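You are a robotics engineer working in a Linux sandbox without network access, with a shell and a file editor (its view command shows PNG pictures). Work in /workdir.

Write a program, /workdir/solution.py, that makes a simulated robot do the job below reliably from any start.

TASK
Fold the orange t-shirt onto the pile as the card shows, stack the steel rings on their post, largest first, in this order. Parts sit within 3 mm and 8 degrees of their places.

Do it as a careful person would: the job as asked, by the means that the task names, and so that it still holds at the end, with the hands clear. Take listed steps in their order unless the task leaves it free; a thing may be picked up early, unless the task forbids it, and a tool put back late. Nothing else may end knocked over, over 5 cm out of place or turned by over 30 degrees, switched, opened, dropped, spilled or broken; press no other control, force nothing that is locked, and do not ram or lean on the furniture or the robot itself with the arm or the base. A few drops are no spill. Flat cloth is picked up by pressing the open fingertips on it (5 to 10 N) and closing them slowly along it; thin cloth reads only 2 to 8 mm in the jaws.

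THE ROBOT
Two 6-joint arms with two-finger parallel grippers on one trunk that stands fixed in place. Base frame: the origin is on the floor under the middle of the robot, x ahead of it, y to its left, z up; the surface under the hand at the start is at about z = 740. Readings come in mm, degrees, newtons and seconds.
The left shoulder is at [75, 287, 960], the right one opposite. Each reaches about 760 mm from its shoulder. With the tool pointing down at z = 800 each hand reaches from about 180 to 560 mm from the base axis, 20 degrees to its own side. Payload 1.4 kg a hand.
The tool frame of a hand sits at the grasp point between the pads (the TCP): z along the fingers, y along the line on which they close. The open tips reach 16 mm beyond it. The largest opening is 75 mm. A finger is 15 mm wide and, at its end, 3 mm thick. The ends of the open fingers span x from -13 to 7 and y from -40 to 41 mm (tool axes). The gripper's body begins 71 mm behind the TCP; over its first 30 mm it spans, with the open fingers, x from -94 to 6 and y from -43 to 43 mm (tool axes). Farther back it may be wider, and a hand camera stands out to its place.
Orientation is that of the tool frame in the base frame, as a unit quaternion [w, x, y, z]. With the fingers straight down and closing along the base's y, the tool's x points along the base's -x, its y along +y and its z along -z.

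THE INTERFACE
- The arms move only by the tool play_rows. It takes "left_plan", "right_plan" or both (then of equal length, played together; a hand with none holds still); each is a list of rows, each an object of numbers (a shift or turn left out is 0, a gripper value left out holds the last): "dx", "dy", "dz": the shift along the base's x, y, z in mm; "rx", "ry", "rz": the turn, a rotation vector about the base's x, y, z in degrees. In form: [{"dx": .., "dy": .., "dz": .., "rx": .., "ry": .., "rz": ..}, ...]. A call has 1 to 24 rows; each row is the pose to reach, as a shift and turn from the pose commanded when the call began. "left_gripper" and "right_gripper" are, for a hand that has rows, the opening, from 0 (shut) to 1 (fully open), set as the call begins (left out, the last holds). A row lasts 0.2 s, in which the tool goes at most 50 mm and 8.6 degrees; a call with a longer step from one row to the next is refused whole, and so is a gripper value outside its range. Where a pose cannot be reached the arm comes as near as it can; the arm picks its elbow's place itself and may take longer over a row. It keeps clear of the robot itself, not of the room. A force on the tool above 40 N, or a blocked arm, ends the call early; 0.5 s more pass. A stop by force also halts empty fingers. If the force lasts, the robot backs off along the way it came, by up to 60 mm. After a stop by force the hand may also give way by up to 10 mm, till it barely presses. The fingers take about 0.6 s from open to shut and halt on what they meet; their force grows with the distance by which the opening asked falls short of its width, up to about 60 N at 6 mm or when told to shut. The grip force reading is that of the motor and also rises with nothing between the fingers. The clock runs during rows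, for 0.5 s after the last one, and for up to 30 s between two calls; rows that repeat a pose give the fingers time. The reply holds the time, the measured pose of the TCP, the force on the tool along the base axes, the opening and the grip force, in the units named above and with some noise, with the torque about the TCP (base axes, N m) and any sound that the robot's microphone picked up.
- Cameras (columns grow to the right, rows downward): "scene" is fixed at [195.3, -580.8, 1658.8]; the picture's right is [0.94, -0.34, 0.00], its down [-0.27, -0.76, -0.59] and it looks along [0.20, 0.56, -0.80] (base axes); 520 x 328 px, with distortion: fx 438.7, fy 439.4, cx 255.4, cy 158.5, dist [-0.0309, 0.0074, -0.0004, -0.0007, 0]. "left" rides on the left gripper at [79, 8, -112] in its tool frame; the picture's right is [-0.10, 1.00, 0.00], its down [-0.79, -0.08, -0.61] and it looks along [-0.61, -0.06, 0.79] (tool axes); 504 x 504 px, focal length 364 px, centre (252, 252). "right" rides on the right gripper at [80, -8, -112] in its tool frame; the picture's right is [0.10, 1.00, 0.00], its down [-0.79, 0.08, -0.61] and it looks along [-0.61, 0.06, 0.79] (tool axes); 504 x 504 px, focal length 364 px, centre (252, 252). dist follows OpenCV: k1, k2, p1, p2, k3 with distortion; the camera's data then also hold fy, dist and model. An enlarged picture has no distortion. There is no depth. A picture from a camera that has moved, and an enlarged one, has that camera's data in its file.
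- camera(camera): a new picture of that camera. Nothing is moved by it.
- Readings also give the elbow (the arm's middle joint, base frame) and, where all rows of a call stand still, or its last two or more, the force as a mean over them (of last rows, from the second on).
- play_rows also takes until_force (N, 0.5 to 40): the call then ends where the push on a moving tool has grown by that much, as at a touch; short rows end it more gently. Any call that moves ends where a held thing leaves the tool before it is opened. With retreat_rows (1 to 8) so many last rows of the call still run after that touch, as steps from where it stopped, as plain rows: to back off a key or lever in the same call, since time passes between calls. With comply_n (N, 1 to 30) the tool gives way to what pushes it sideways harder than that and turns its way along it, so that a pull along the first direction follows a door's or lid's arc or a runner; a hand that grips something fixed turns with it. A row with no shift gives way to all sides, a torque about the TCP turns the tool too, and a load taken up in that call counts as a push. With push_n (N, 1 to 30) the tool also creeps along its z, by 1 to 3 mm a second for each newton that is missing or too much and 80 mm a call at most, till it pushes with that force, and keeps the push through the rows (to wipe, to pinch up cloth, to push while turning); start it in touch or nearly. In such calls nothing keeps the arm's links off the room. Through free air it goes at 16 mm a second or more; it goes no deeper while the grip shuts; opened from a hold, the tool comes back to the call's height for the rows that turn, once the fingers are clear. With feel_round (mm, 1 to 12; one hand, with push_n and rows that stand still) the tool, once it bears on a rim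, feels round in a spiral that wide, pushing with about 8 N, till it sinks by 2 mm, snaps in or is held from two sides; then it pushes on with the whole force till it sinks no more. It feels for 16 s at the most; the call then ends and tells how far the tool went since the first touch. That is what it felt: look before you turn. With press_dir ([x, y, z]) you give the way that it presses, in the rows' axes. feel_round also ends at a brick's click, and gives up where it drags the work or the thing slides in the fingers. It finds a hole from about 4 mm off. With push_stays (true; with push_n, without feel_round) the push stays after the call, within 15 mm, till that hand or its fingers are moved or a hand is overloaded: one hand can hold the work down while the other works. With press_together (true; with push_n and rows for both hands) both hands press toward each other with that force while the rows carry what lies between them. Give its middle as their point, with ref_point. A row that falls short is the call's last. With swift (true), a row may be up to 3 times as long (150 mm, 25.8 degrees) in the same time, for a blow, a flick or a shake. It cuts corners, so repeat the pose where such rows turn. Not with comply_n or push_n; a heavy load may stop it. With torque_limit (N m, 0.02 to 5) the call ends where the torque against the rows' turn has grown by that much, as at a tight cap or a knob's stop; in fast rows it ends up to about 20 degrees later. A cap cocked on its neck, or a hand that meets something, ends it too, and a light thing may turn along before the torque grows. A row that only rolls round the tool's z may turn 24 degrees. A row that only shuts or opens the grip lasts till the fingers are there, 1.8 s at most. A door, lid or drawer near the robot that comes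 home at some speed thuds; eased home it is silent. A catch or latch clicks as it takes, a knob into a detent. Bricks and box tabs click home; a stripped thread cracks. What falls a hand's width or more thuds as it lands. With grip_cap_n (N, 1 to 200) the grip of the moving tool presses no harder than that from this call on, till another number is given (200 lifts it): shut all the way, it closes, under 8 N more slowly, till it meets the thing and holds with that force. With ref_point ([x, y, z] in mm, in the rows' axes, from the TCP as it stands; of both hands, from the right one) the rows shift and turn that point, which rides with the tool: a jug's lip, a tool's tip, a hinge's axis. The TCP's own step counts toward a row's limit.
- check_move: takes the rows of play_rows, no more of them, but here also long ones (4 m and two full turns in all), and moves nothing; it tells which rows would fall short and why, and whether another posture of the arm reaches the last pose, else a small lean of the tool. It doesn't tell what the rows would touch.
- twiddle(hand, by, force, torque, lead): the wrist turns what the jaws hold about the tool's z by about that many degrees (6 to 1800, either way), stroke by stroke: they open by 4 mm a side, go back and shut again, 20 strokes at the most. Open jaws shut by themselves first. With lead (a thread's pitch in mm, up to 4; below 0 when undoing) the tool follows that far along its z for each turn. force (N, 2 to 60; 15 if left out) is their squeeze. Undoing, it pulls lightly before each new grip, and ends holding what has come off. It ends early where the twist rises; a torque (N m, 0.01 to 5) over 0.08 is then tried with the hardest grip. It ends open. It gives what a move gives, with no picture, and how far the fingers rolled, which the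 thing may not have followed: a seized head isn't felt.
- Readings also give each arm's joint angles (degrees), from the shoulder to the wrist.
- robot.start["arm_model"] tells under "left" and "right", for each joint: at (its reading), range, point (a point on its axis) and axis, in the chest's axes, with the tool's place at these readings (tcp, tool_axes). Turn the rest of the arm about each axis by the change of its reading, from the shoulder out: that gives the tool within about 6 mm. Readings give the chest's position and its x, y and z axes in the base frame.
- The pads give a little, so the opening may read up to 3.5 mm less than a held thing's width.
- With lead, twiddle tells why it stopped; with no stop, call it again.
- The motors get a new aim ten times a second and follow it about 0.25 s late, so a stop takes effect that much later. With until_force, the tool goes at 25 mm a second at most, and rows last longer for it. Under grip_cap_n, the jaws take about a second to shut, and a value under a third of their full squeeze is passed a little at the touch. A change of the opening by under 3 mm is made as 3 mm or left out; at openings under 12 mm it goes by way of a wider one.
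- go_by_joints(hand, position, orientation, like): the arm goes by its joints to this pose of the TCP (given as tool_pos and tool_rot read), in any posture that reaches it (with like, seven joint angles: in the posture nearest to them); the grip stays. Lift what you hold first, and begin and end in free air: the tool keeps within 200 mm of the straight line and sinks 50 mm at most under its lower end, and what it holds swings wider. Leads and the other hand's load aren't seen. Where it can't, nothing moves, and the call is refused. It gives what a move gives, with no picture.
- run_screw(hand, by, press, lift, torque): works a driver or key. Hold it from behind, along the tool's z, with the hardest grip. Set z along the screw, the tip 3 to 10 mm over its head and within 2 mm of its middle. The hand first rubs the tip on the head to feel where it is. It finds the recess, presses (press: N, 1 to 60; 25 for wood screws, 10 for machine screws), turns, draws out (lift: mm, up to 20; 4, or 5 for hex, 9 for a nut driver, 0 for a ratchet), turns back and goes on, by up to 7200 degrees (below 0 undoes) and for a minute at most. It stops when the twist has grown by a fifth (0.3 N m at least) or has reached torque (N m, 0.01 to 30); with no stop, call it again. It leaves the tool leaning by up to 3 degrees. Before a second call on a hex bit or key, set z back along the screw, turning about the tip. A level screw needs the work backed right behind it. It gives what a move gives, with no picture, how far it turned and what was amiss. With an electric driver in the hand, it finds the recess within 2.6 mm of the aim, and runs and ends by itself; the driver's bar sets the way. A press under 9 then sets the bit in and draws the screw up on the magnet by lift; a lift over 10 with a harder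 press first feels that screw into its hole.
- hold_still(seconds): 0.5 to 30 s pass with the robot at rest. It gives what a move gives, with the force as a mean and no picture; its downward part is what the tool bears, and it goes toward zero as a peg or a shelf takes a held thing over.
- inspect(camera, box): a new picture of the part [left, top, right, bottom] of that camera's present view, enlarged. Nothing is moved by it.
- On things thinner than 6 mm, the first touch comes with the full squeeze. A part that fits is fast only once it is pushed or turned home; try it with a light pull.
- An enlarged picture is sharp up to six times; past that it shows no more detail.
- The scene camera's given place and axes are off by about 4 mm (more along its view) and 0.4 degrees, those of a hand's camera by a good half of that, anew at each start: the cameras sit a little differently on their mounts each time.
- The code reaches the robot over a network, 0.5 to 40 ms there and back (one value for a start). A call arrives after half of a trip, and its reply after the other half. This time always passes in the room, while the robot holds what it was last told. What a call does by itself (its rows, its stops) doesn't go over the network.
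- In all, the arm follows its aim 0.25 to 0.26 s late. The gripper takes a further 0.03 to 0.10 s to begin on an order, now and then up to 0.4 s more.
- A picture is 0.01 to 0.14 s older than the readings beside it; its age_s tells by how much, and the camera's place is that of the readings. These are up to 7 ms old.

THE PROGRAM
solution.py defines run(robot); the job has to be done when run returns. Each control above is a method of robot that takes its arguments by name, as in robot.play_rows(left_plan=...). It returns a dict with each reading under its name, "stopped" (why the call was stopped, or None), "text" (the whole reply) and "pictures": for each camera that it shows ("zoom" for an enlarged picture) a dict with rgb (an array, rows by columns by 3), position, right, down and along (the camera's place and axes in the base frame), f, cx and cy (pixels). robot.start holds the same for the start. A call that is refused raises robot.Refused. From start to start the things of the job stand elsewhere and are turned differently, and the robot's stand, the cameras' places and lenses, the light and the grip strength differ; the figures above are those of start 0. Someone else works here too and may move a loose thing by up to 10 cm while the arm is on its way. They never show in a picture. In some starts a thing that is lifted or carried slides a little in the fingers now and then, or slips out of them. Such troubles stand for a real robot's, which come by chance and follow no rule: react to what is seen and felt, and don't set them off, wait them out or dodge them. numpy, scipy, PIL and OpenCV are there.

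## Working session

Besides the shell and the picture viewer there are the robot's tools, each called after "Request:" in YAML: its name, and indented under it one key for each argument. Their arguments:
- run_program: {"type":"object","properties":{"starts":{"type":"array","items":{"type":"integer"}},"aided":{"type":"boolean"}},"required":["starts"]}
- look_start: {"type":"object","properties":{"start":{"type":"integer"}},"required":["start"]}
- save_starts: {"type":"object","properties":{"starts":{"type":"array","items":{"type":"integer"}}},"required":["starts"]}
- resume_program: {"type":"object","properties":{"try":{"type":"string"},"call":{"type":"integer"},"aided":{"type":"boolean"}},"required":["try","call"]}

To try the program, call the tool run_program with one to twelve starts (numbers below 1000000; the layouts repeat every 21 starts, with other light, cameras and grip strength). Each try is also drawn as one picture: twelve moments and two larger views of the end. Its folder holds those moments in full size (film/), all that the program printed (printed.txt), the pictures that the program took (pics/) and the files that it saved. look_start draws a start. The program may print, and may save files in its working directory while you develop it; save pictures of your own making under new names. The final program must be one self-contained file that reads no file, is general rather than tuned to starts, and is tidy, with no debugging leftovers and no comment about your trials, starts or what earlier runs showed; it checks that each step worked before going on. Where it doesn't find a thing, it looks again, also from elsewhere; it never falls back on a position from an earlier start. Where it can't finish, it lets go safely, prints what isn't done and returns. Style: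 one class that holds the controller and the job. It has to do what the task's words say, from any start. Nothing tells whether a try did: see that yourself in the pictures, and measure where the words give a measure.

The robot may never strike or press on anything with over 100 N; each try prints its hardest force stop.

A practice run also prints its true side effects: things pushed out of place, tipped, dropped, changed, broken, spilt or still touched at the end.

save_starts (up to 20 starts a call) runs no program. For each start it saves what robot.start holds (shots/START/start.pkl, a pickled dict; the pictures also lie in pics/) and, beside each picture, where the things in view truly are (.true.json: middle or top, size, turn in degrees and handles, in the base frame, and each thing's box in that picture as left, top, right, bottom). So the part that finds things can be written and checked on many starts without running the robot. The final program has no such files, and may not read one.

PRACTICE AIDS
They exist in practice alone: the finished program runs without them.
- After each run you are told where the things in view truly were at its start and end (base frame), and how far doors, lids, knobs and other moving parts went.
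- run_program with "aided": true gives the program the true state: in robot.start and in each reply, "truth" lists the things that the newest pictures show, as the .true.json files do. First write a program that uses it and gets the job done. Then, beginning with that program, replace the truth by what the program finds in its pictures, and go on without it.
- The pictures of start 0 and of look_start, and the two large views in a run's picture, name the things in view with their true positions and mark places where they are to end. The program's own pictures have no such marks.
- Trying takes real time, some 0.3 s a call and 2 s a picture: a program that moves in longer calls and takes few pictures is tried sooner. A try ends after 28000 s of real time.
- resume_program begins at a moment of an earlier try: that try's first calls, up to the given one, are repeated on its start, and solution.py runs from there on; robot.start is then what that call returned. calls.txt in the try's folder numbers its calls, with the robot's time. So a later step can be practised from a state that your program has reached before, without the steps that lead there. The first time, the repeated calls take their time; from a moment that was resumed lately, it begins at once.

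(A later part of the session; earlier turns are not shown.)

```bash
cd /workdir; ls; wc -l src/*.py solution.py dev/*.py; cat src/00_head.py src/10_motion.py
```

```text
__pycache__
an1.py
an2.py
an3.py
an4.py
an5.py
an6.py
an7.py
an8.py
an9.py
cal_l.pkl
dev
e1.py
ed.py
f1a.py
f1b.py
fake.py
fk.py
grid.py
hemstat.py
ik1.py
ik2.py
ik3.py
ik4.py
lib.py
mk.sh
mkc.sh
mont.py
p.py
pics
reach.py
reach2.py
runs
s1.py
s2.py
s3.py
s4.py
s5.py
shots
solution.py
src
src_019
src_020
src_022
src_025
src_027
src_030
start0
t1.py
t2.py
t3.py
t5.py
t6.py
t7.py
tab.py
tab2.py
v1.py
v2.py
v3.py
widths.py
    96 src/00_head.py
   262 src/10_motion.py
   104 src/20_sight.py
   115 src/30_cloth_sight.py
   309 src/35_fold.py
   341 src/40_rings.py
  1373 solution.py
    38 dev/base.py
    97 dev/c.py
    12 dev/c1.py
    11 dev/c2.py
    22 dev/e1.py
    29 dev/e2.py
    27 dev/e3.py
    52 dev/e4.py
   122 dev/e5.py
    24 dev/e6.py
     8 dev/e7.py
    14 dev/e8.py
    25 dev/e9.py
    22 dev/f1.py
    19 dev/k1.py
    96 dev/lib.py
    77 dev/mot.py
    24 dev/p1.py
    21 dev/p2.py
    27 dev/p3.py
    47 dev/r1.py
    32 dev/r2.py
    17 dev/s1.py
    39 dev/vis.py
    49 dev/x.py
    77 dev/y.py
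  3628 total
"""Folds the t-shirt onto the pile, then stacks the rings on their post."""
import cv2
import numpy as np
from scipy.optimize import least_squares
from scipy.spatial.transform import Rotation

HANDS = ('left', 'right')
SIDE = {'left': 1, 'right': -1}
JOINTS = [0, 1, 3, 4, 5, 6]
ROW = ('dx', 'dy', 'dz', 'rx', 'ry', 'rz')
TABLE = 740.0
OPEN = 75.0
TIP = np.array([-3.0, 0.0, 16.0])
TCP = FREE = np.zeros(3)
UP = np.array([0.0, 0.0, 1.0])
STIFFNESS = np.array([1400, 1400, 1400, 170, 170, 170])
SLIDING = 0.4
EVEN = (1.0, 1.0, 2.0)
LEVEL = (2.5, 0.6, 2.0)

HALF_SHIRT = np.array([[0, 0], [0, 166.5], [265, 166.5], [249, 205], [343, 257], [411, 144],
                       [438, 68], [450, 54], [440, 36], [435, 18], [434, 0]])
SHIRT = np.vstack([HALF_SHIRT, (HALF_SHIRT * [1, -1])[-2:0:-1]])
LENGTH, CUFF, SLANT = 450.0, np.array([296.0, 231.0]), 29.0
STRIP, GRIP_IN = np.array([440.0, 180.0]), 25.0
BOX = np.array([[-0.5, -0.5], [-0.5, 0.5], [0.5, 0.5], [0.5, -0.5]])
PILE, PILE_TOP, PRINT_BACK = np.array([220.0, 180.0]), TABLE + 42, 12.0

RINGS = (58.0, 49.0, 40.0, 31.0)
HOLE, THICK = 12.0, 12.0
PLATE, PLATE_TOP, POST = 63.6, TABLE + 8, 63.5
TALL, CARRY = TABLE + 80, TABLE + 120
LEANS = (0, 14, 22, 30, 38, 46, 52)
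CLOSE_UP = (85, 0, 420, 335)


def vec(*values):
    return np.array(values, float)


def unit(v):
    return np.asarray(v, float) / np.linalg.norm(v)


def turn(degrees):
    """Rotation matrix of a rotation vector given in degrees."""
    return cv2.Rodrigues(np.radians(np.asarray(degrees, float)))[0]


def turn_of(matrix):
    return np.degrees(Rotation.from_matrix(matrix).as_rotvec())


def attitude(yaw, tilt=0.0, pitch=0.0):
    """Tool pointing down, pitched about its closing line, tilted along it, then yawed."""
    return turn([0, 0, yaw]) @ turn([tilt, 0, 0]) @ turn([0, -pitch, 0]) @ np.diag([-1.0, 1, -1])


def heading(v):
    return np.degrees(np.arctan2(v[1], v[0]))


def flat(v):
    return vec(v[0], v[1], 0)


def apart(a, b):
    """Distance as seen from above."""
    return np.linalg.norm(a[..., :2] - b[..., :2], axis=-1)


class Unfinished(Exception):
    pass


class Job:
    def __init__(self, robot):
        self.robot = robot
        self.state = dict(robot.start)
        chest = vec(*robot.start['chest position'])
        self.arms = {}
        for hand in HANDS:
            m = robot.start['arm_model'][hand]
            self.arms[hand] = dict(
                at=np.array(m['at'])[JOINTS], range=np.array(m['range'], float)[JOINTS],
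                points=np.array(m['point'])[JOINTS] + chest,
                axes=np.array([unit(m['axis'][i]) for i in JOINTS]), tcp=m['tcp'] + chest,
                rot=Rotation.from_matrix(np.array(m['tool_axes']).T).as_matrix())
        self.sent = {hand: self.joints(hand) for hand in HANDS}
        self.goal = {hand: self.joints(hand) for hand in HANDS}
        self.lag = {hand: vec(0.38, 1.1, 0.55, 1.0, 0.85, 0.85) for hand in HANDS}
        self.load = {hand: FREE for hand in HANDS}
        self.drag = {hand: 0.0 for hand in HANDS}
        self.loose, self.missed = [], []
        self.bend = 35
        self.skew = self.shirt = self.pile = self.perch = self.plate = self.post = None

    # ------------------------------------------------------------------- arms

    def call(self, name, **arguments):
        reply = getattr(self.robot, name)(**arguments)
        self.state.update(reply)
        return reply

    def joints(self, hand):
        """The joint readings, made to agree with the steadier reading of the tool's place."""
        q = np.array(self.state[hand + '_joint angles'], float)[JOINTS]
        tcp, _, points, axes = self.chain(hand, q)
        jac = np.radians(np.cross(axes, tcp - points).T)
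        return q + np.linalg.solve(jac.T @ jac + np.eye(6), jac.T @ (self.state[hand + '_tool_pos'] - tcp))

    def opening(self, hand):
        return self.state[hand + '_opening']

    def chain(self, hand, q):
        """TCP, tool axes, and a point on and the direction of every joint axis."""
        arm = self.arms[hand]
        rot, shift, points, axes = np.eye(3), np.zeros(3), [], []
        for point, axis, angle in zip(arm['points'], arm['axes'], q - arm['at']):
            points.append(rot @ point + shift)
            axes.append(rot @ axis)
            step = turn(axis * angle)
            shift = shift + rot @ (point - step @ point)
            rot = rot @ step
        return rot @ arm['tcp'] + shift, rot @ arm['rot'], np.array(points), np.array(axes)

    def pose(self, hand, q=None, point=TIP):
        tcp, rot = self.chain(hand, self.joints(hand) if q is None else q)[:2]
        return tcp + rot @ point, rot

    def aim(self, hand, point=TIP):
        return self.pose(hand, self.goal[hand], point)

    def bearing(self, hand, place):
        return heading(place - self.arms[hand]['points'][0])

    def solve(self, hand, place, rot, q, point=TIP, give=EVEN):
        """Joints that put a point of the tool at a place, as nearly in the attitude as they can.

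        give weighs a miss about the tool's x, y and z."""
        low, high = (self.arms[hand]['range'] + [3, -3]).T
        low[2], low[4], high[4] = self.bend, 18, 162
        q = np.clip(q, low, high)
        weight = 12 * np.array(give)[:, None] * rot.T
        for _ in range(60):
            tcp, now, points, axes = self.chain(hand, q)
            at = tcp + now @ point
            miss = np.r_[place - at, weight @ cv2.Rodrigues(rot @ now.T)[0].ravel()]
            jac = np.vstack([np.cross(axes, at - points).T, weight @ axes.T])
            free = np.ones(6, bool)
            for _ in range(3):
                j = jac * free
                step = np.degrees(np.linalg.solve(j.T @ j + 4 * np.eye(6), j.T @ miss))
                stuck = ((q <= low) & (step < 0)) | ((q >= high) & (step > 0))
                if not stuck.any():
                    break
                free &= ~stuck
            size = np.abs(step).max()
            q = np.clip(q + step * min(1, 12 / max(size, 1e-9)), low, high)
            if size < 0.01:
                break
        return q

    def reach(self, hand, place, rot, point=TIP, give=EVEN):
        """Joints for a pose, sought from the arm's plain posture."""
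        bearing = self.bearing(hand, place)
        roll = (heading(rot[:, 1]) - 90 - bearing + 180) % 360 - 180
        seed = vec(-SIDE[hand] * bearing, 30, 85, 60, 90, SIDE[hand] * np.clip(roll, -110, 110))
        return self.solve(hand, place, rot, seed, point, give)

    def can_reach(self, hand, place, rot, bend=36):
        """Whether the hand gets to a pose with its elbow still bent by this much."""
        q = self.reach(hand, place, rot)
        at, now = self.pose(hand, q)
        return q[2] > bend and max(np.linalg.norm(at - place), np.linalg.norm(turn_of(now @ rot.T))) < 1

    @staticmethod
    def friction(q):
        """How far each joint's command must lead for it to move down, and up."""
        lift = max(q[1], -10)
        return (-vec(0.35, 0.65 + 0.024 * lift, 1.0, 1.05, 0.85, 0.9),
                vec(0.35, 0.9 + 0.008 * lift, 0.75, 1.05, 0.85, 0.9))

    def sag(self, hand, q, force):
        """How far each soft joint's command must lead for the fingertips to push with a force."""
        tcp, rot, points, axes = self.chain(hand, q)
        return np.cross(axes, tcp + rot @ TIP - points) @ force / STIFFNESS

    def shift(self, hand, start, end):
        """The row that takes the tool from one set of joints to another."""
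        (a, ra), (b, rb) = self.chain(hand, start)[:2], self.chain(hand, end)[:2]
        return np.r_[b - a, turn_of(rb @ ra.T)]

    def split(self, start, end):
        """Joint commands from one to another, for each hand, in steps that a row can take."""
        moves = [self.shift(hand, start[hand], end[hand]) for hand in end]
        if all(np.linalg.norm(m[:3]) < 49 and np.linalg.norm(m[3:]) < 8.4 for m in moves):
            return [end]
        middle = {hand: (start[hand] + end[hand]) / 2 for hand in end}
        return self.split(start, middle) + self.split(middle, end)

    def send(self, rows, width=None):
        """Plays joint commands, a list for each hand. False if the call was stopped."""
        steps = [self.sent]
        for step in zip(*rows.values()):
            steps += self.split(steps[-1], dict(zip(rows, step)))
        grips = {} if width is None else {
            hand + '_gripper': float(np.clip(width / OPEN, 0, 1)) for hand in rows}
        for first in range(1, len(steps), 24):
            part = steps[first:first + 24]
            plans = {hand + '_plan': [dict(zip(ROW, map(float, self.shift(hand, self.sent[hand], step[hand]))))
                                      for step in part] for hand in rows}
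            reply = self.call('play_rows', **plans, **grips)
            self.sent = dict(self.sent, **part[-1])
            if reply['stopped'] or 'hand out of reach' in reply['text']:
                for hand in rows:
                    q = self.goal[hand] = self.joints(hand)
                    self.load[hand] = FREE
                    self.sent[hand] = q if reply['stopped'] else q + np.clip(self.sent[hand] - q, *self.friction(q))
                return False
        return True

    def drive(self, goals, width=None, hold=0, force=FREE):
        """Moves through joint goals, leading each joint by its friction and by its share of a force."""
        rows = {}
        for hand, way in goals.items():
            q = self.joints(hand)
            lead, rows[hand] = self.sent[hand] - q - self.sag(hand, q, self.load[hand]), []
            low, high = (self.arms[hand]['range'] + [0.3, -0.3]).T
            push = force - self.drag[hand] * (force[2] < 0) * UP
            for goal in way:
                lead = np.clip(lead + 8 * (goal - q), *self.friction(goal))
                rows[hand].append(np.clip(goal + lead + self.sag(hand, goal, push), low, high))
                q = goal
            rows[hand] += rows[hand][-1:] * hold
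            self.goal[hand], self.load[hand] = way[-1], push
        return self.send(rows, width)

    def follow(self, paths, width=None, hold=0, point=TIP, give=EVEN, force=FREE):
        """Takes a point of each tool through its list of poses, one to a row."""
        goals = {}
        for hand, poses in paths.items():
            q, goals[hand] = self.goal[hand], []
            for place, rot in poses:
                q = self.solve(hand, place, rot, q, point, give)
                goals[hand].append(q)
        return self.drive(goals, width, hold, force)

    def move(self, targets, width=None, pace=40, point=TIP, **options):
        """Straight to a pose for each hand; an attitude of None keeps the present one."""
        ends = {}
        for hand, (place, rot) in targets.items():
            start, now = self.aim(hand, point)
            ends[hand] = start, now, place - start, turn_of((now if rot is None else rot) @ now.T)
        n = int(np.ceil(max(max(np.linalg.norm(way) / pace, np.linalg.norm(swing) / 7.5, 1)
                            for _, _, way, swing in ends.values())))
        paths = {hand: [(start + way * k / n, turn(swing * k / n) @ now) for k in range(1, n + 1)]
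                 for hand, (start, now, way, swing) in ends.items()}
        return self.follow(paths, width, point=point, **options)

    def move_by(self, hands, way, width=None, **options):
        return self.move({hand: (self.aim(hand)[0] + way, None) for hand in hands}, width, **options)

    def travel(self, targets, width=None, hold=0, point=TIP, give=EVEN):
        """Goes through free air by the joints, never sinking below the lower end of the way."""
        ends = {hand: (self.goal[hand], self.reach(hand, place, rot, point, give))
                for hand, (place, rot) in targets.items()}
        n = int(np.ceil(max(max(np.linalg.norm(self.shift(hand, a, b)[:3]) / 40,
                                np.abs(b - a).max() / 7, 1) for hand, (a, b) in ends.items())))
        goals = {hand: [] for hand in ends}
        for hand, (start, end) in ends.items():
            low, high = self.pose(hand, start)[0][2], self.pose(hand, end)[0][2]
            for k in range(1, n):
                q = start + (end - start) * k / n
                at, now = self.pose(hand, q)
                at[2] = low + (high - low) * k / n
                goals[hand].append(self.solve(hand, at, now, q))
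            goals[hand].append(end)
        self.drive(goals, width, hold)
        astray = [hand for hand, (_, end) in ends.items()
                  if np.linalg.norm(self.shift(hand, self.joints(hand), end)[:3]) > 12]
        for hand in astray:
            self.sent[hand] = self.sent[hand] - self.goal[hand] + self.joints(hand)
        return not astray or self.drive({hand: [ends[hand][1]] for hand in astray}, width, hold)

    def alight(self, hands):
        """Backs off and comes down to the goal again.

        Each joint then arrives from the same side every time, and stops short by a known lag."""
        rows, sides = {}, {}
        for hand in hands:
            goal, (place, rot) = self.goal[hand], self.aim(hand)
            up = self.solve(hand, place + 28 * UP, rot, goal) - goal
            sides[hand] = np.where(up < -0.01, -1, 1)
            back = sides[hand] * np.maximum(np.abs(up), (2, 6.3, 5, 5, 4.2, 4.2))
            rows[hand] = [goal - sides[hand] * self.lag[hand] + back * k / 3 for k in (3, 3, 2, 1, 0, 0)]
        done = self.send(rows)
        for hand in hands:
            seen = sides[hand] * (self.joints(hand) - self.sent[hand])
            self.lag[hand] += 0.7 * np.clip(seen - self.lag[hand], -0.8, 0.8) * done
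        return done

    def miss(self, hand):
        """How far the fingertips are from their goal."""
        return self.pose(hand)[0] - self.aim(hand)[0]

    def settle(self, hands, within=2.0, tries=2):
        """Corrects, in free air, what the soft joints have left of the last move."""
        for _ in range(tries):
            off = [hand for hand in hands if np.linalg.norm(self.miss(hand)) > within]
            if not off or not self.alight(off):
                break

    def nudge(self, hand, way, pace=5):
        """Goes on from where the tool has got to, with the joints' lag left as it is."""
        q, (place, rot) = self.joints(hand), self.pose(hand)
        n = int(np.ceil(np.linalg.norm(way) / pace + 1e-6))
        goals = [self.solve(hand, place + way * min(k / n, 1), rot, q) for k in range(1, n + 2)]
        self.goal[hand] = goals[-1]
        return self.send({hand: [self.sent[hand] + goal - q for goal in goals]})

    def grip(self, hands, width, rows=1):
        return self.send({hand: [self.sent[hand]] * rows for hand in hands}, width)

    def rise(self, hand, height=CARRY):
        """Goes straight up to a height, if it is lower."""
        if self.aim(hand)[0][2] < height - 5:
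            self.move({hand: (flat(self.aim(hand)[0]) + height * UP, None)}, pace=25)

    def park(self, hand):
        place = vec(270, 330 * SIDE[hand], 960)
        if np.linalg.norm(self.aim(hand)[0] - place) > 20:
            self.travel({hand: (place, attitude(0))})

    def at_level(self, hand, place):
        """A place, raised or lowered to where the fingertips are."""
        return flat(place) + self.pose(hand)[0][2] * UP

    def touch_down(self, targets, force, give=EVEN):
        """Lowers the fingertips onto a surface about here, till they bear on it with about this force."""
        self.follow({hand: [(place + height * UP, rot) for height in (20, 12, 6)]
                     for hand, (place, rot) in targets.items()}, give=give)
        targets = dict(targets)
        for _ in range(8):
            done = self.follow({hand: [(self.at_level(hand, place) - depth * UP, rot) for depth in (1, 3)]
                                for hand, (place, rot) in targets.items()}, hold=1, give=give, force=-force * UP)
            if not done:
                break
            for hand, (place, _) in list(targets.items()):
                felt, yields = self.state[hand + '_force'][2], (apart(place, self.arms[hand]['points'][0]) / 283) ** 2
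                halted = 3 - self.miss(hand)[2] < 0.45 * (3 + force * yields)
                if halted and felt < force / 2 and self.drag[hand] < 6:
                    self.drag[hand] += 2
                elif halted or felt > force + 7:
                    del targets[hand]
            if not targets:
                break
        return done
```

```bash
cd /workdir; cat src/35_fold.py
```

```text
    # ---------------------------------------------------------- folding

    def overview(self, y):
        """A picture of the table's left side from high up, with the left hand's camera."""
        self.travel({'left': (vec(375, y, 1045), turn([0, -10, 0]) @ attitude(90, 0, -27))}, 0, hold=1, point=TCP)
        self.settle(['left'], 4, 1)
        return self.corrected(self.look('left'), *self.skew)

    def scene(self):
        rows, columns = self.robot.start['pictures']['scene']['rgb'].shape[:2]
        return self.look('scene', (0, 0, columns, rows))

    def find_shirt(self):
        """Finds the spread shirt, and from its known shape how the left camera truly sits."""
        self.travel({hand: (vec(200, 520 * SIDE[hand], 1000), attitude(50 * SIDE[hand])) for hand in HANDS}, 0)
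        scene = self.scene()
        rough, score = self.locate(scene, SHIRT, TABLE + 3)
        self.skew = np.zeros((2, 3))
        view = self.overview(rough[1] / 2 + 125 if score > 0.3 else 250)
        pose, score = self.locate(view, SHIRT, TABLE + 3)
        if score < 0.4:
            raise Unfinished('the spread shirt was not found')
        views = [view, scene] if apart(pose, rough) < 60 else [view]
        self.shirt, self.skew = self.fit_outline(views, SHIRT, TABLE + 3, [pose, rough])
        left, right = self.cuff(1), self.cuff(-1)
        if left is None or right is None:
            raise Unfinished('the sleeves were not found')
        yaw = heading(left - right) - 90
        pose = self.ahead(vec(*(left + right)[:2] / 2, yaw), -CUFF[0])
        self.shirt, self.skew = self.fit_outline([view], SHIRT, TABLE + 3, [self.shirt], known=pose)
        return right

    def over(self, place):
        """A picture of the pile from high up, with the right hand's camera."""
        self.park('left')
        self.travel({'right': (flat(place) + (-10, -85, 1010), turn([0, -10, 0]) @ attitude(-90, 0, -33))},
                    0, hold=1, point=TCP)
        return self.look('right')

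    def find_pile(self):
        """Finds the pile by its print, and notes the place from which it is seen well."""
        for y in (-175, -265, -85, -175):
            self.perch = self.print_in(self.over(vec(290, y)), PILE_TOP)
            seen = None if self.perch is None else self.print_in(self.over(self.perch), PILE_TOP)
            if seen is not None:
                self.pile = self.ahead(seen, PRINT_BACK)
                return self.park('right')
        raise Unfinished('the pile was not found')

    def over_cuff(self, side, share=0.0):
        """The left hand's attitude across a cuff, as it has turned with a share of the fold."""
        along = self.frame(self.shirt)[1][:, 0]
        return turn(along * side * -25 * share) @ attitude(self.shirt[2] + side * SLANT * (1 - 2 * share))

    def cuff(self, side):
        """Takes the left hand over a cuff, and gives the middle of its edge as seen from there."""
        (origin, axes), rot, spot = self.frame(self.shirt), self.over_cuff(side), CUFF * (1, side)
        place = origin + axes[:, :2] @ spot + side * -17 * rot[:, 1]
        if apart(self.aim('left')[0], place) > 40:
            self.rise('left', TABLE + 85)
            self.travel({'left': (place + 85 * UP, rot)}, 30, give=LEVEL)
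        self.move({'left': (place + 26 * UP, rot)}, 30, pace=20, hold=1, give=LEVEL)
        self.settle(['left'], 4, 1)
        return self.fit_part(self.look('left'), SHIRT, self.shirt, spot)

    def follow_shirt(self):
        view = self.overview(self.shirt[1] / 2 + 125)
        self.shirt = self.fit_outline([view], SHIRT, TABLE + 3, [self.shirt], 30)[0]
        return view

    def measure(self, pose, size, height, aside):
        """Pose and size of the folded shirt that lies about here, and its rim."""
        view = self.overview(pose[1] + aside)
        points = self.ground(view, self.rim(view), TABLE + height)
        points = points[(points[:, 1] > self.pile[1] + 135) & (points[:, 0] < 715) & (points[:, 0] > 140)]
        if len(points) < 200:
            raise Unfinished('the shirt was lost from sight')
        return *self.fit_box(points, pose[2], size), points

    def pinch(self, hands, width, slide, force, steps):
        """Shuts the jaws, which bear on the cloth, in steps while the hands slide on by so much."""
        starts = {hand: self.aim(hand) for hand in hands}
        for share in np.linspace(0, 1, steps + 1)[1:]:
            self.follow({hand: [(self.at_level(hand, place + slide * share) + (slide[2] / steps - 1) * UP, rot)]
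                         for hand, (place, rot) in starts.items()}, width * (1 - share), int(share),
                        give=LEVEL, force=force * (SLIDING * unit(flat(slide)) - UP))
        if max(self.opening(hand) for hand in hands) > 14:
            self.grip(hands, 0, 2)
        return [hand for hand in hands if self.opening(hand) > 1.4]

    def fold_side(self, side, cuff):
        """Pinches a cuff and lays it on the shirt's middle, so that the whole side folds in with it."""
        hand, width, (origin, axes) = 'left', 30, self.frame(self.shirt)
        along, out, level = axes[:, 0], side * axes[:, 1], 21 + 3 * side
        beyond = side * self.over_cuff(side)[:, 1]
        self.touch_down({hand: (cuff - beyond * (2 + width / 2) + 2 * UP, self.over_cuff(side))}, 5, LEVEL)
        if not self.pinch([hand], width, -beyond * width / 2, 5, 2):
            self.let_go([hand], FREE, width)
            return False
        start = cuff - beyond * (2 + width)
        ahead, aside = CUFF - (2 + width) * vec(beyond @ along, beyond @ out)
        end, path = origin + (ahead + 8) * along + (STRIP[1] + 15 - aside) * out, []
        for share in np.linspace(0, 1, 16)[1:]:
            rise, way = np.sin(np.pi * share), (1 - np.cos(np.pi * share)) / 2
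            path.append((start + (end - start) * way - 20 * rise ** 2 * along
                         + (2 + (level - 2) * way + 47 * rise) * UP, self.over_cuff(side, share)))
        self.follow({hand: path}, give=LEVEL)
        held = self.opening(hand) > 0.8
        self.let_go([hand], 22 * side * self.over_cuff(side, 1)[:, 1] + 6 * UP, 28)
        return held

    def let_go(self, hands, back, width):
        """Opens the jaws, draws them back out of the cloth, and lifts them."""
        self.grip(hands, width)
        ways = [back / 2, back + 6 * UP, back + 22 * UP, back + 45 * UP, back + 75 * UP]
        self.follow({hand: [(self.aim(hand)[0] + way, self.aim(hand)[1]) for way in ways] for hand in hands},
                    give=(1.2, 1.2, 2))

    def shove(self, hand, yaw, start, end, spin=0.0, force=8):
        """Slides and spins the cloth under a hand's open fingertips."""
        self.travel({hand: (start + 90 * UP, attitude(yaw))}, OPEN, give=LEVEL)
        self.move({hand: (start + 45 * UP, attitude(yaw))}, pace=25, give=LEVEL)
        self.touch_down({hand: (start + 5 * UP, attitude(yaw))}, force, LEVEL)
        count = int(max(abs(spin) / 8, apart(start, end) / 14)) + 1
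        path = [(self.at_level(hand, start + (end - start) * share) - UP, attitude(yaw + spin * share))
                for share in np.linspace(0, 1, count + 1)[1:]]
        drag = SLIDING * flat(end - start) / max(apart(start, end), abs(spin) * 0.65, 1)
        self.follow({hand: path}, hold=1, give=LEVEL, force=force * (drag - UP))
        self.move({hand: (flat(self.pose(hand)[0]) + (start[2] + 90) * UP, None)}, pace=30, give=LEVEL)

    def slide(self, start, end, spin=0.0, force=8):
        """Shoves the shirt on the table with the left hand."""
        yaw = (self.bearing('left', start) + self.bearing('left', end) - spin) / 2
        self.shove('left', yaw if abs(spin) > 45 else max(yaw - 70, -90 - spin / 2), start, end, spin, force)

    def pair(self, pose, ahead, height, spread, tilt=0.0, pitch=29.0):
        """Poses for both hands side by side, their jaws closing along a frame's x."""
        origin, axes = self.frame(pose)
        return {hand: (origin + axes @ place, axes @ turn([0, lean, 0]) @ attitude(-90 * SIDE[hand], 0, back))
                for hand, *place, lean, back in zip(HANDS, *np.broadcast_arrays(ahead, spread, height, tilt, pitch))}

    def carry(self, pairs, **options):
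        return self.follow({hand: [pair[hand] for pair in pairs] for hand in HANDS}, give=LEVEL, **options)

    def corner(self, hand, edge, half, level, facing=1):
        """Where this hand should hold the end of a cloth that lies about at a frame: along and across it."""
        view, (origin, axes), flip = self.look(hand), self.frame(edge), vec(facing, SIDE[hand])
        along, across = np.arange(-55, 125), np.arange(half + 55, half - 75, -1)
        points = np.dstack(np.meshgrid(along * flip[0], across * flip[1], level + 4, indexing='ij'))
        cloth = self.sample(self.cloth(view), self.project(view, origin + points @ axes.T)) > 0.5
        if not 0.1 < cloth.mean() < 0.9:
            return vec(0, half - GRIP_IN) * flip
        cloth[-1], cloth[:, -1] = True, True
        ends, sides = along[cloth.argmax(0)], across[cloth.argmax(1)]
        end = np.clip(np.percentile(ends[:-1], 20), -55, 55)
        side = max(np.median(sides[abs(along - end - 48) < 18]) - GRIP_IN, across[-12])
        return vec(min(np.median(ends[abs(across - side) < 10]), end + 25), side) * flip

    def take_edge(self, edge, half, facing, width, tilt, inside, force, slide):
        """Takes an end of the cloth by its corners; the outer finger of each hand gathers it.

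        Gives where the hands hold it, along and across, and at what level they have met the table."""
        cos, sin = np.cos(np.radians(tilt)), np.sin(np.radians(tilt))
        spots, hands = {hand: vec(0, SIDE[hand] * (half - GRIP_IN), 4) for hand in HANDS}, HANDS

        def poses(height):
            ends, sides, levels = np.transpose(list(spots.values()))
            both = self.pair(edge, ends + facing * (inside + width / 2 * cos), levels + height + width / 2 * sin,
                             sides, -facing * tilt)
            return {hand: both[hand] for hand in hands}

        for hand, target in poses(91).items():
            self.travel({hand: target}, width, give=LEVEL)
        for _ in range(3):
            self.move(poses(34), width, pace=20, hold=1, give=LEVEL)
            self.settle(hands, 4, 1)
            for hand in hands:
                spots[hand][:2] = self.corner(hand, edge, half, spots[hand][2], facing)
            for last in (False, True):
                done, astray = self.touch_down(poses(0), force, LEVEL), 0
                for hand in hands if done else ():
                    tip = self.pose(hand)[0]
                    spots[hand][2] = np.clip(tip[2] - TABLE - width / 2 * sin - 2, -6, 16)
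                    if not last:
                        spots[hand][1] = self.corner(hand, edge, half, spots[hand][2], facing)[1]
                        astray = max(astray, abs(spots[hand][1] - self.local(edge, tip)[1]))
                if last or done and astray < 8:
                    break
                self.move(poses(36), pace=12, give=LEVEL)
            way = self.frame(edge)[1] @ vec(facing * cos, 0, -0.6 * sin) * width / 2 * slide
            holding = self.pinch(hands, width, way, force, int(width / 16))
            hands = [hand for hand in hands if hand not in holding]
            if not hands:
                return np.transpose([self.local(edge, self.pose(hand)[0]).tolist() + [spots[hand][2]] for hand in HANDS])
            self.grip(hands, width + 6)
            self.move_by(hands, 30 * UP, pace=15, give=LEVEL)
            width += 6
        self.let_go(HANDS, FREE, width)
        return None

    def fold_hem(self, hem, half):
        """Lifts the hem, which draws the collar within reach, and lays it on the shoulders."""
        held = self.take_edge(hem, half, 1, 38, 3, -2, 4, 0.6)
        if held is None:
            return False
        (ends, sides, levels), lift, start = held, 280, 46
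        spread = sides + (2, -2)
        self.carry([self.pair(hem, ends + (start - ends) * share, levels + 3 + lift * share, spread, -25 * share)
                    for share in np.linspace(0, 1, 11)[1:]])
        shoulders, leaf = LENGTH - 196, 154
        end = shoulders - self.o['short'] + vec(-3, 3)
        spine = end - leaf
        path = [self.pair(hem, start + (spine - start) * share, levels + lift + (leaf - lift) * share, spread, -25)
                for share in (0.25, 0.5, 0.75, 1)]
        path += [self.pair(hem, spine + leaf * np.sin(angle), levels + 22 + (leaf - 22) * np.cos(angle) ** 1.5,
                           spread, -25) for angle in np.linspace(0, 0.9, 8)[1:]]
        self.carry(path + [self.pair(hem, end - 30, levels + 62, spread, -25)], hold=1)
        ends, sides = np.transpose([self.corner(hand, self.ahead(hem, shoulders), half, level, -1)
                                    for hand, level in zip(HANDS, levels)])
        spread = sides.mean() + vec(0.5, -0.5) * np.clip(np.ptp(sides), np.ptp(spread) - 2, np.ptp(spread) + 6)
        ends = end + ends.mean() + np.clip(ends - ends.mean(), -4, 4)
        self.carry([self.pair(hem, ends - back, levels + height, spread, -25)
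                    for back, height in ((20, 54), (10, 44), (3, 35), (0, 29))])
        self.let_go(HANDS, 8 * UP - 10 * self.frame(hem)[1][:, 0], 34)
        return True

    def over_pile(self, ahead, height, spread, tilt):
        """Poses for both hands over the pile."""
        return self.pair(self.pile, ahead, height, spread, tilt, vec(np.interp(self.pile[1], (-230, -130), (42, 30)), 29))

    def turn_over(self, collar, length, half):
        """Hangs the packet from its shoulders, with the hem pinched to them, and lays it on the pile."""
        o = self.o
        width, tilt, inside, low = o['bite'], o['tilt'], -3, o['low']
        held = self.take_edge(collar, half, 1, width, tilt, inside, 4, o['slide'])
        if held is None:
            return False
        (ends, sides, levels), taken = held, inside + width
        hang, spread, start = length - taken, sides + (2, -2), taken + 40
        self.carry([self.pair(collar, ends + 3 * k, levels + 6 + 22 * k, spread, -tilt) for k in (1, 2, 3)], hold=1)
        self.carry([self.pair(collar, ends + 9 + (start - 9 - ends) * share, 76 + hang * share, spread,
                              -tilt + (tilt - 25) * share) for share in np.linspace(0, 1, 10)[1:]])
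        spread = spread - spread.mean()
        near, end = -100, 106 - taken
        here, there = self.ahead(collar, start), self.ahead(self.pile, near)
        pitch = vec(np.interp(self.pile[1], (-230, -130), (42, 30)), 29)
        self.carry([self.pair(here + (there - here) * share, 0, hang + 76, spread, -25, 29 + (pitch - 29) * share)
                    for share in (1 - np.cos(np.linspace(0, np.pi, 19)[1:])) / 2], hold=3)
        path = [self.over_pile(near, height, spread, -25) for height in np.linspace(hang + 76, hang + 32, 5)[1:]]
        path += [self.over_pile(end + (near - end) * rest ** 1.6, 42 + low + (hang - 10 - low) * rest ** 1.15, spread,
                                o['lean'] - (25 + o['lean']) * rest) for rest in np.linspace(1, 0, 19)[1:]]
        self.carry(path)
        self.let_go(HANDS, 10 * UP + 25 * self.frame(self.pile)[1][:, 0], 60)
        return True

    def square_up(self):
        """Shoves the laid shirt till its print lies where that of the one below it does."""
        for tried in range(3):
            seen = self.print_in(self.over(self.perch), PILE_TOP + 20)
            if seen is None:
                return False
            packet = self.ahead(seen, PRINT_BACK - 4)
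            spin = self.pile[2] - packet[2]
            if apart(packet, self.pile) < 7 and abs(spin) < 3 or tried == 2:
                return True
            self.shove('right', -spin / 2, *(flat(pose) + (PILE_TOP + 12) * UP for pose in (packet, self.pile)),
                       spin, self.o['force'])

    def ahead(self, pose, distance):
        return pose + distance * vec(*self.frame(pose)[1][:2, 0], 0)

    def fold_sides(self):
        cuff = self.find_shirt()
        for side in (-1, 1):
            for _ in range(4):
                if cuff is not None and self.fold_side(side, cuff):
                    break
                cuff = self.cuff(side)
            else:
                raise Unfinished('a sleeve could not be folded in')
            if side < 0:
                self.follow_shirt()
            cuff = None

    def fold_shirt(self):
        self.bend, o = 52, self.o
        self.find_pile()
        self.fold_sides()
        strip, size, _ = self.measure(self.ahead(self.shirt, LENGTH / 2), STRIP, 5, 5)
        hem = self.ahead(strip, -size[0] / 2)
        way = vec(235 - hem[0], max(-75, min(140 - hem[1], 0)), 0)
        press = self.frame(self.ahead(hem, 228))[0]
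        self.slide(press, press + way)
        strip, size, _ = self.measure(strip + way, STRIP, 5, 5)
        self.fold_hem(self.ahead(strip, -size[0] / 2), size[1] / 2)
        self.park('right')
        packet, size, _ = self.measure(strip, PILE, 10, 35)
        for tried in range(3):
            spin = -1.15 * packet[2] if tried else -194 - packet[2]
            place = vec(405, 200, TABLE)
            if tried and abs(packet[2]) < 12 and abs(packet[0] - 395) < 35:
                break
            self.slide(self.frame(packet)[0], place, spin, 10)
            packet, size, rim = self.measure(flat(place), PILE, 10, 35)
        ends = np.percentile(self.local(packet, rim)[:, 0], (2, 95)) + (10, 0)
        self.turn_over(self.ahead(packet, ends[0]), ends[1] - ends[0], size[1] / 2)
        self.square_up()
        self.bend = 35
```

```bash
cd /workdir; cat dev/c.py dev/c2.py dev/base.py mkc.sh
```

```text
class C(Dev):
    k=0; tag=''
    def T(s):
        t=s.truth('orange t-shirt'); s.lastT=t or getattr(s,'lastT',None); return s.lastT
    def tl(s,pose=None):
        t=s.T(); P=np.array(t['own_corners']+[t['neck']],float)
        if pose is not None: P[:,:2]=s.local(pose,P)
        return (P-[0,0,740]).astype(int).tolist(),'top',t['top_z']-740
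    def keep(s,name,view):
        s.k+=1; pickle.dump(dict(view,rgb=view['rgb'].astype(np.uint8),truth=s.state.get('truth'),poses={h:s.pose(h) for h in HANDS},shirt=s.shirt,pile=s.pile),open(f'v{s.k:03d}_{name}.pkl','wb'))
    def look(s,c,box=None):
        v=Job.look(s,c,box); s.keep(s.tag+c,v); return v
    def snapshot(s,name,hands=HANDS):
        ims=[s.cam(h)['rgb'][:330] for h in hands]; save(name+'.png',np.vstack(ims)[::-1,::-1])
    def top(s,view,name,z,xs=(150,710),ys=(0,450),base=740,marks=()):
        im=s.from_above(view,view['rgb'],z,xs,ys)[0].clip(0,255).astype(np.uint8).copy()
        for pose,outline in marks:
            o,ax=s.frame(pose); P=o[:2]+outline@ax[:2,:2].T-[xs[0],ys[0]]; cv2.polylines(im,[np.int32(P[:,::-1])],True,(0,0,255),1)
        im=im[::-1,::-1].copy(); cv2.putText(im,f"top {s.T()['top_z']-base:.0f}",(5,len(im)-8),0,.9,(0,0,255),2); save(name+'.png',im)
    no=0
    def overview(s,y):
        v=Job.overview(s,y); s.top(v,f'o{s.no}',748); print(f'o{s.no}',*s.tl()); s.no+=1; return v
    def follow_shirt(s):
        v=Job.follow_shirt(s); P=s.local(s.shirt,s.ground(v,s.rim(v),745)); P=P[(P[:,1]<0)&(P[:,1]>-200)]
        print('  shirt',s.shirt,'fold',[int(-P[abs(P[:,0]-u)<8,1].min(initial=0)) for u in (20,140,260,340,400)]); return v
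    def measure(s,*a):
        p,z,r=Job.measure(s,*a); P=s.local(p,r); P=P[abs(P[:,1])<190]
        us=np.linspace(-z[0]/2+20,z[0]/2-35,5)
        print('  box',p,z,'ends',np.percentile(P[:,0],(1,99)),'L',[int(P[abs(P[:,0]-u)<8,1].max(initial=0)) for u in us],'R',[int(-P[abs(P[:,0]-u)<8,1].min(initial=0)) for u in us]); return p,z,r
    def fit_part(s,v,outline,pose,spot):
        r=Job.fit_part(s,v,outline,pose,spot); print('  cuff',r if r is None else s.local(pose,r)-spot); return r
    def true_pose(s):
        t=s.T(); c=np.array(t['own_corners']); o=(c[0]+c[1])/2; return A(*o[:2],heading(t['neck']-o))
    def fit_outline(s,*a,**k):
        r=Job.fit_outline(s,*a,**k); print('  outline',r[0],r[1].ravel()); return r
    def take_edge(s,*a):
        r=Job.take_edge(s,*a); s.snapshot(s.tag+'0'); print('  held',r if r is None else np.array(r).round().tolist(),*s.tl(a[0])); return r
    def brief(s,tag,hands):
        print(f'  [{s.n}] {tag} t={s.state["clock"]} rt={time.time()-s.t0:.0f}',*[f"| {s.pose(h)[0]} e{s.miss(h)} z{s.pose(h)[1][:2,2].round(1)} Fz{s.state[h+'_force'][2]} o{s.opening(h)}" for h in hands])
    def touch_down(s,t,*a,**k):
        r=Job.touch_down(s,t,*a,**k); s.brief(f'down {list(s.drag.values())}',t); return r
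    def pinch(s,t,*a):
        if s.tag in('h','t'): s.snapshot(s.tag+'p')
        r=Job.pinch(s,t,*a); s.brief('shut',t)
        return r
    def corner(s,*a):
        r=Job.corner(s,*a); print('  corner',r,end=''); return r
    def shove(s,*a):
        Job.shove(s,*a); print('  shoved',a); s.brief('up',[a[0]])
    def fold_hem(s,hem,*a):
        s.check('hem'); s.tag='h'; s.ref=hem; r=Job.fold_hem(s,hem,*a); s.tag=''; return r
    def turn_over(s,*a):
        s.check('turn'); s.tag='t'; s.ref=s.tp; s.ref0=a[0]; print('  turn',a); r=Job.turn_over(s,*a); s.tag=''; return r
    def carry(s,*a,**k):
        r=Job.carry(s,*a,**k); s.brief('carried',HANDS)
        if len(a[0])==3 and s.tag=='t': s.snapshot('tl'); print('  lifted',*s.tl(s.ref0))
        if len(a[0])==9 and s.tag=='t': s.snapshot('tm')
        if k.get('hold')==3: s.snapshot('t1'); print('  hang',*s.tl(s.ref))
        return r
    def let_go(s,hands,*a):
        s.brief('laid',hands)
        if len(hands)==2:
            s.snapshot(s.tag+'2'); print('  laid',*s.tl(s.ref))
        Job.let_go(s,hands,*a)
        if len(hands)==2: s.snapshot(s.tag+'3'); print('  freed',*s.tl(s.ref))
    def fold_side(s,side,cuff):
        r=Job.fold_side(s,side,cuff); s.cam('left'); print('  turned',side,r,*s.tl(s.shirt)); return r
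    def rect(s,tag):
        s.cam('right'); t=s.T(); print(' ',tag,'top',t['top_z']-782,s.local(s.tp,np.array(t['corners'])).astype(int).tolist(),'neck',s.tl(s.tp)[0][4])
    def pat(s):
        o,ax=s.frame(s.pile); h='right'; s.park('left'); rot=attitude(s.pile[2],0,-20)
        for u,v in ((-78,-40),(-78,40)):
            p=o+ax@(u,v,62)
            s.travel({h:(p+50*UP,rot)},OPEN); Job.touch_down(s,{h:(p,rot)},5,LEVEL); z=s.pose(h)[0][2]; s.move({h:(p+50*UP,rot)},pace=30); s.rect(f'pat {u} {v} z{z:.0f}')
    rn=0
    def over(s,place):
        v=Job.over(s,place)
        if s.tag!='p':
            x,y=s.pile[:2].astype(int); s.top(v,f'res{s.rn}',800,(x-170,x+170),(y-170,y+170),782); s.rn+=1
            t=s.T(); print('RESULT rect',s.local(s.tp,np.array(t['corners'])).astype(int).tolist(),'own',*s.tl(s.tp),'pile',s.tp)
        return v
    rec=[]
    def drive(s,goals,width=None,hold=0,force=FREE):
        q0={h:s.joints(h) for h in goals}; l0=dict(s.load); r=Job.drive(s,goals,width,hold,force)
        for h in goals: s.rec.append(dict(n=s.n,h=h,q0=q0[h],way=np.array(goals[h]),hold=hold,force=s.load[h],before=l0[h],sent=s.sent[h],q=s.joints(h),ok=r,F=s.state[h+'_force'],sag=s.sag(h,goals[h][-1],s.load[h])))
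        return r
    def print_in(s,*a):
        r=Job.print_in(s,*a); print('  print',r); return r
    def find_pile(s):
        s.tag='p'; Job.find_pile(s); s.tag=''; print('pile',s.pile,'true',s.tp,'err',s.local(s.tp,s.pile),round(s.pile[2]-s.tp[2],1))
    def call(s,name,**a):
        r=Dev.call(s,name,**a)
        for t in r.get('truth',[]):
            if t['name'].startswith('folded') and t['centre'][2]>765: s.tp=A(*t['centre'][:2],t['yaw']+90)
        return r
    def side_view(s):
        x,y=s.pile[:2]; s.park('right'); s.travel({'left':(A(x+10,y+200,825),attitude(-90,0,35))},OPEN,hold=1); save('side.png',s.cam('left')['rgb'][60:400][::-1,::-1])

import traceback
def run(robot):
    quiet(); b=C(robot); k=startno()//21%12
    b.o=dict(short=(40,28)[k%2],bite=(42,54)[k//2%2],tilt=(10,22,16)[k%3],slide=(0.6,1.0)[k//6],lean=(0,20,-15)[k//4],low=(26,34)[k//3%2],force=(4,8)[(k+k//2)%2]); print(b.o)
    try:
        try: b.fold_shirt()
        except Unfinished as e: print('UNFINISHED',e)
        b.pat(); b.over(b.perch); b.side_view()
    except Exception: print(traceback.format_exc())
    pickle.dump(b.rec,open('rec.pkl','wb'))

# ---------------------------------------------------------------- dev
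import os,sys,time,pickle
np.set_printoptions(precision=1, suppress=True, linewidth=170)
A=vec; rv=turn
def quiet(): sys.stdout=open('log.txt','w',buffering=1)
def startno(): return int(os.getcwd().split('start')[1].split('_')[0])
def save(name,rgb): cv2.imwrite(name,np.ascontiguousarray(rgb[...,::-1]))
def proj(pic,P):
    d=np.atleast_2d(P)-pic['position']
    z=d@pic['along']; x=d@pic['right']/z; y=d@pic['down']/z
    if 'dist' in pic:
        k1,k2,p1,p2,k3=pic['dist']; r2=x*x+y*y; g=1+k1*r2+k2*r2**2+k3*r2**3
        x,y=x*g+2*p1*x*y+p2*(r2+2*x*x),y*g+p1*(r2+2*y*y)+2*p2*x*y
    return np.c_[pic['f']*x+pic['cx'],pic.get('fy',pic['f'])*y+pic['cy']]
class Dev(Job):
    n=0; t0=time.time()
    def call(s,name,**a):
        r=Job.call(s,name,**a); s.n+=1
        if r.get('stopped'): print('STOP',s.n,r['stopped'])
        ex={k:v for k,v in r.items() if not k.startswith(('left_','right_','chest','stop','hardest')) and 'joints allow' not in k and 'own' not in k and k not in('clock','text','pictures','truth','arm_model','taken')}
        if ex: print('NOTE',s.n,str(ex)[:300])
        return r
    def cam(s,c): return s.call('camera',camera=c)['pictures'][c]
    def zoom(s,box,c='scene'): return s.call('inspect',camera=c,box=[int(b) for b in box])['pictures']['zoom']
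    def tcp(s,h): return np.array(s.state[h+'_tool_pos'],float)
    def truth(s,name):
        for t in s.state.get('truth',[]):
            if t['name']==name: return t
    def log(s,tag,h='left'):
        st=s.state; p,R=s.pose(h); g,G=s.pose(h,s.goal[h])
        print(f"[{s.n}] {tag} t={st['clock']} rt={time.time()-s.t0:.0f} tip={p} err={p-g} {turn_of(R@G.T)} z={R[:,2].round(2).tolist()} F={st[h+'_force']} o={st[h+'_opening']}",flush=True)
    def check(s,name):
        d={k:v for k,v in s.__dict__.items() if k!='robot'}; d['state']={k:v for k,v in s.state.items() if k!='pictures'}
        pickle.dump(d,open(f'ck_{name}.pkl','wb')); print('CHECK',name,s.n)
    @classmethod
    def resume(c,robot,path):
        s=c.__new__(c); s.__dict__.update(pickle.load(open(path,'rb'))); s.robot=robot; s.state.update(robot.start); return s
#!/bin/bash
cd /workdir; ./mk.sh src/00_head.py src/10_motion.py src/20_sight.py src/30_cloth_sight.py src/35_fold.py src/40_rings.py dev/base.py dev/c.py "$@"
```

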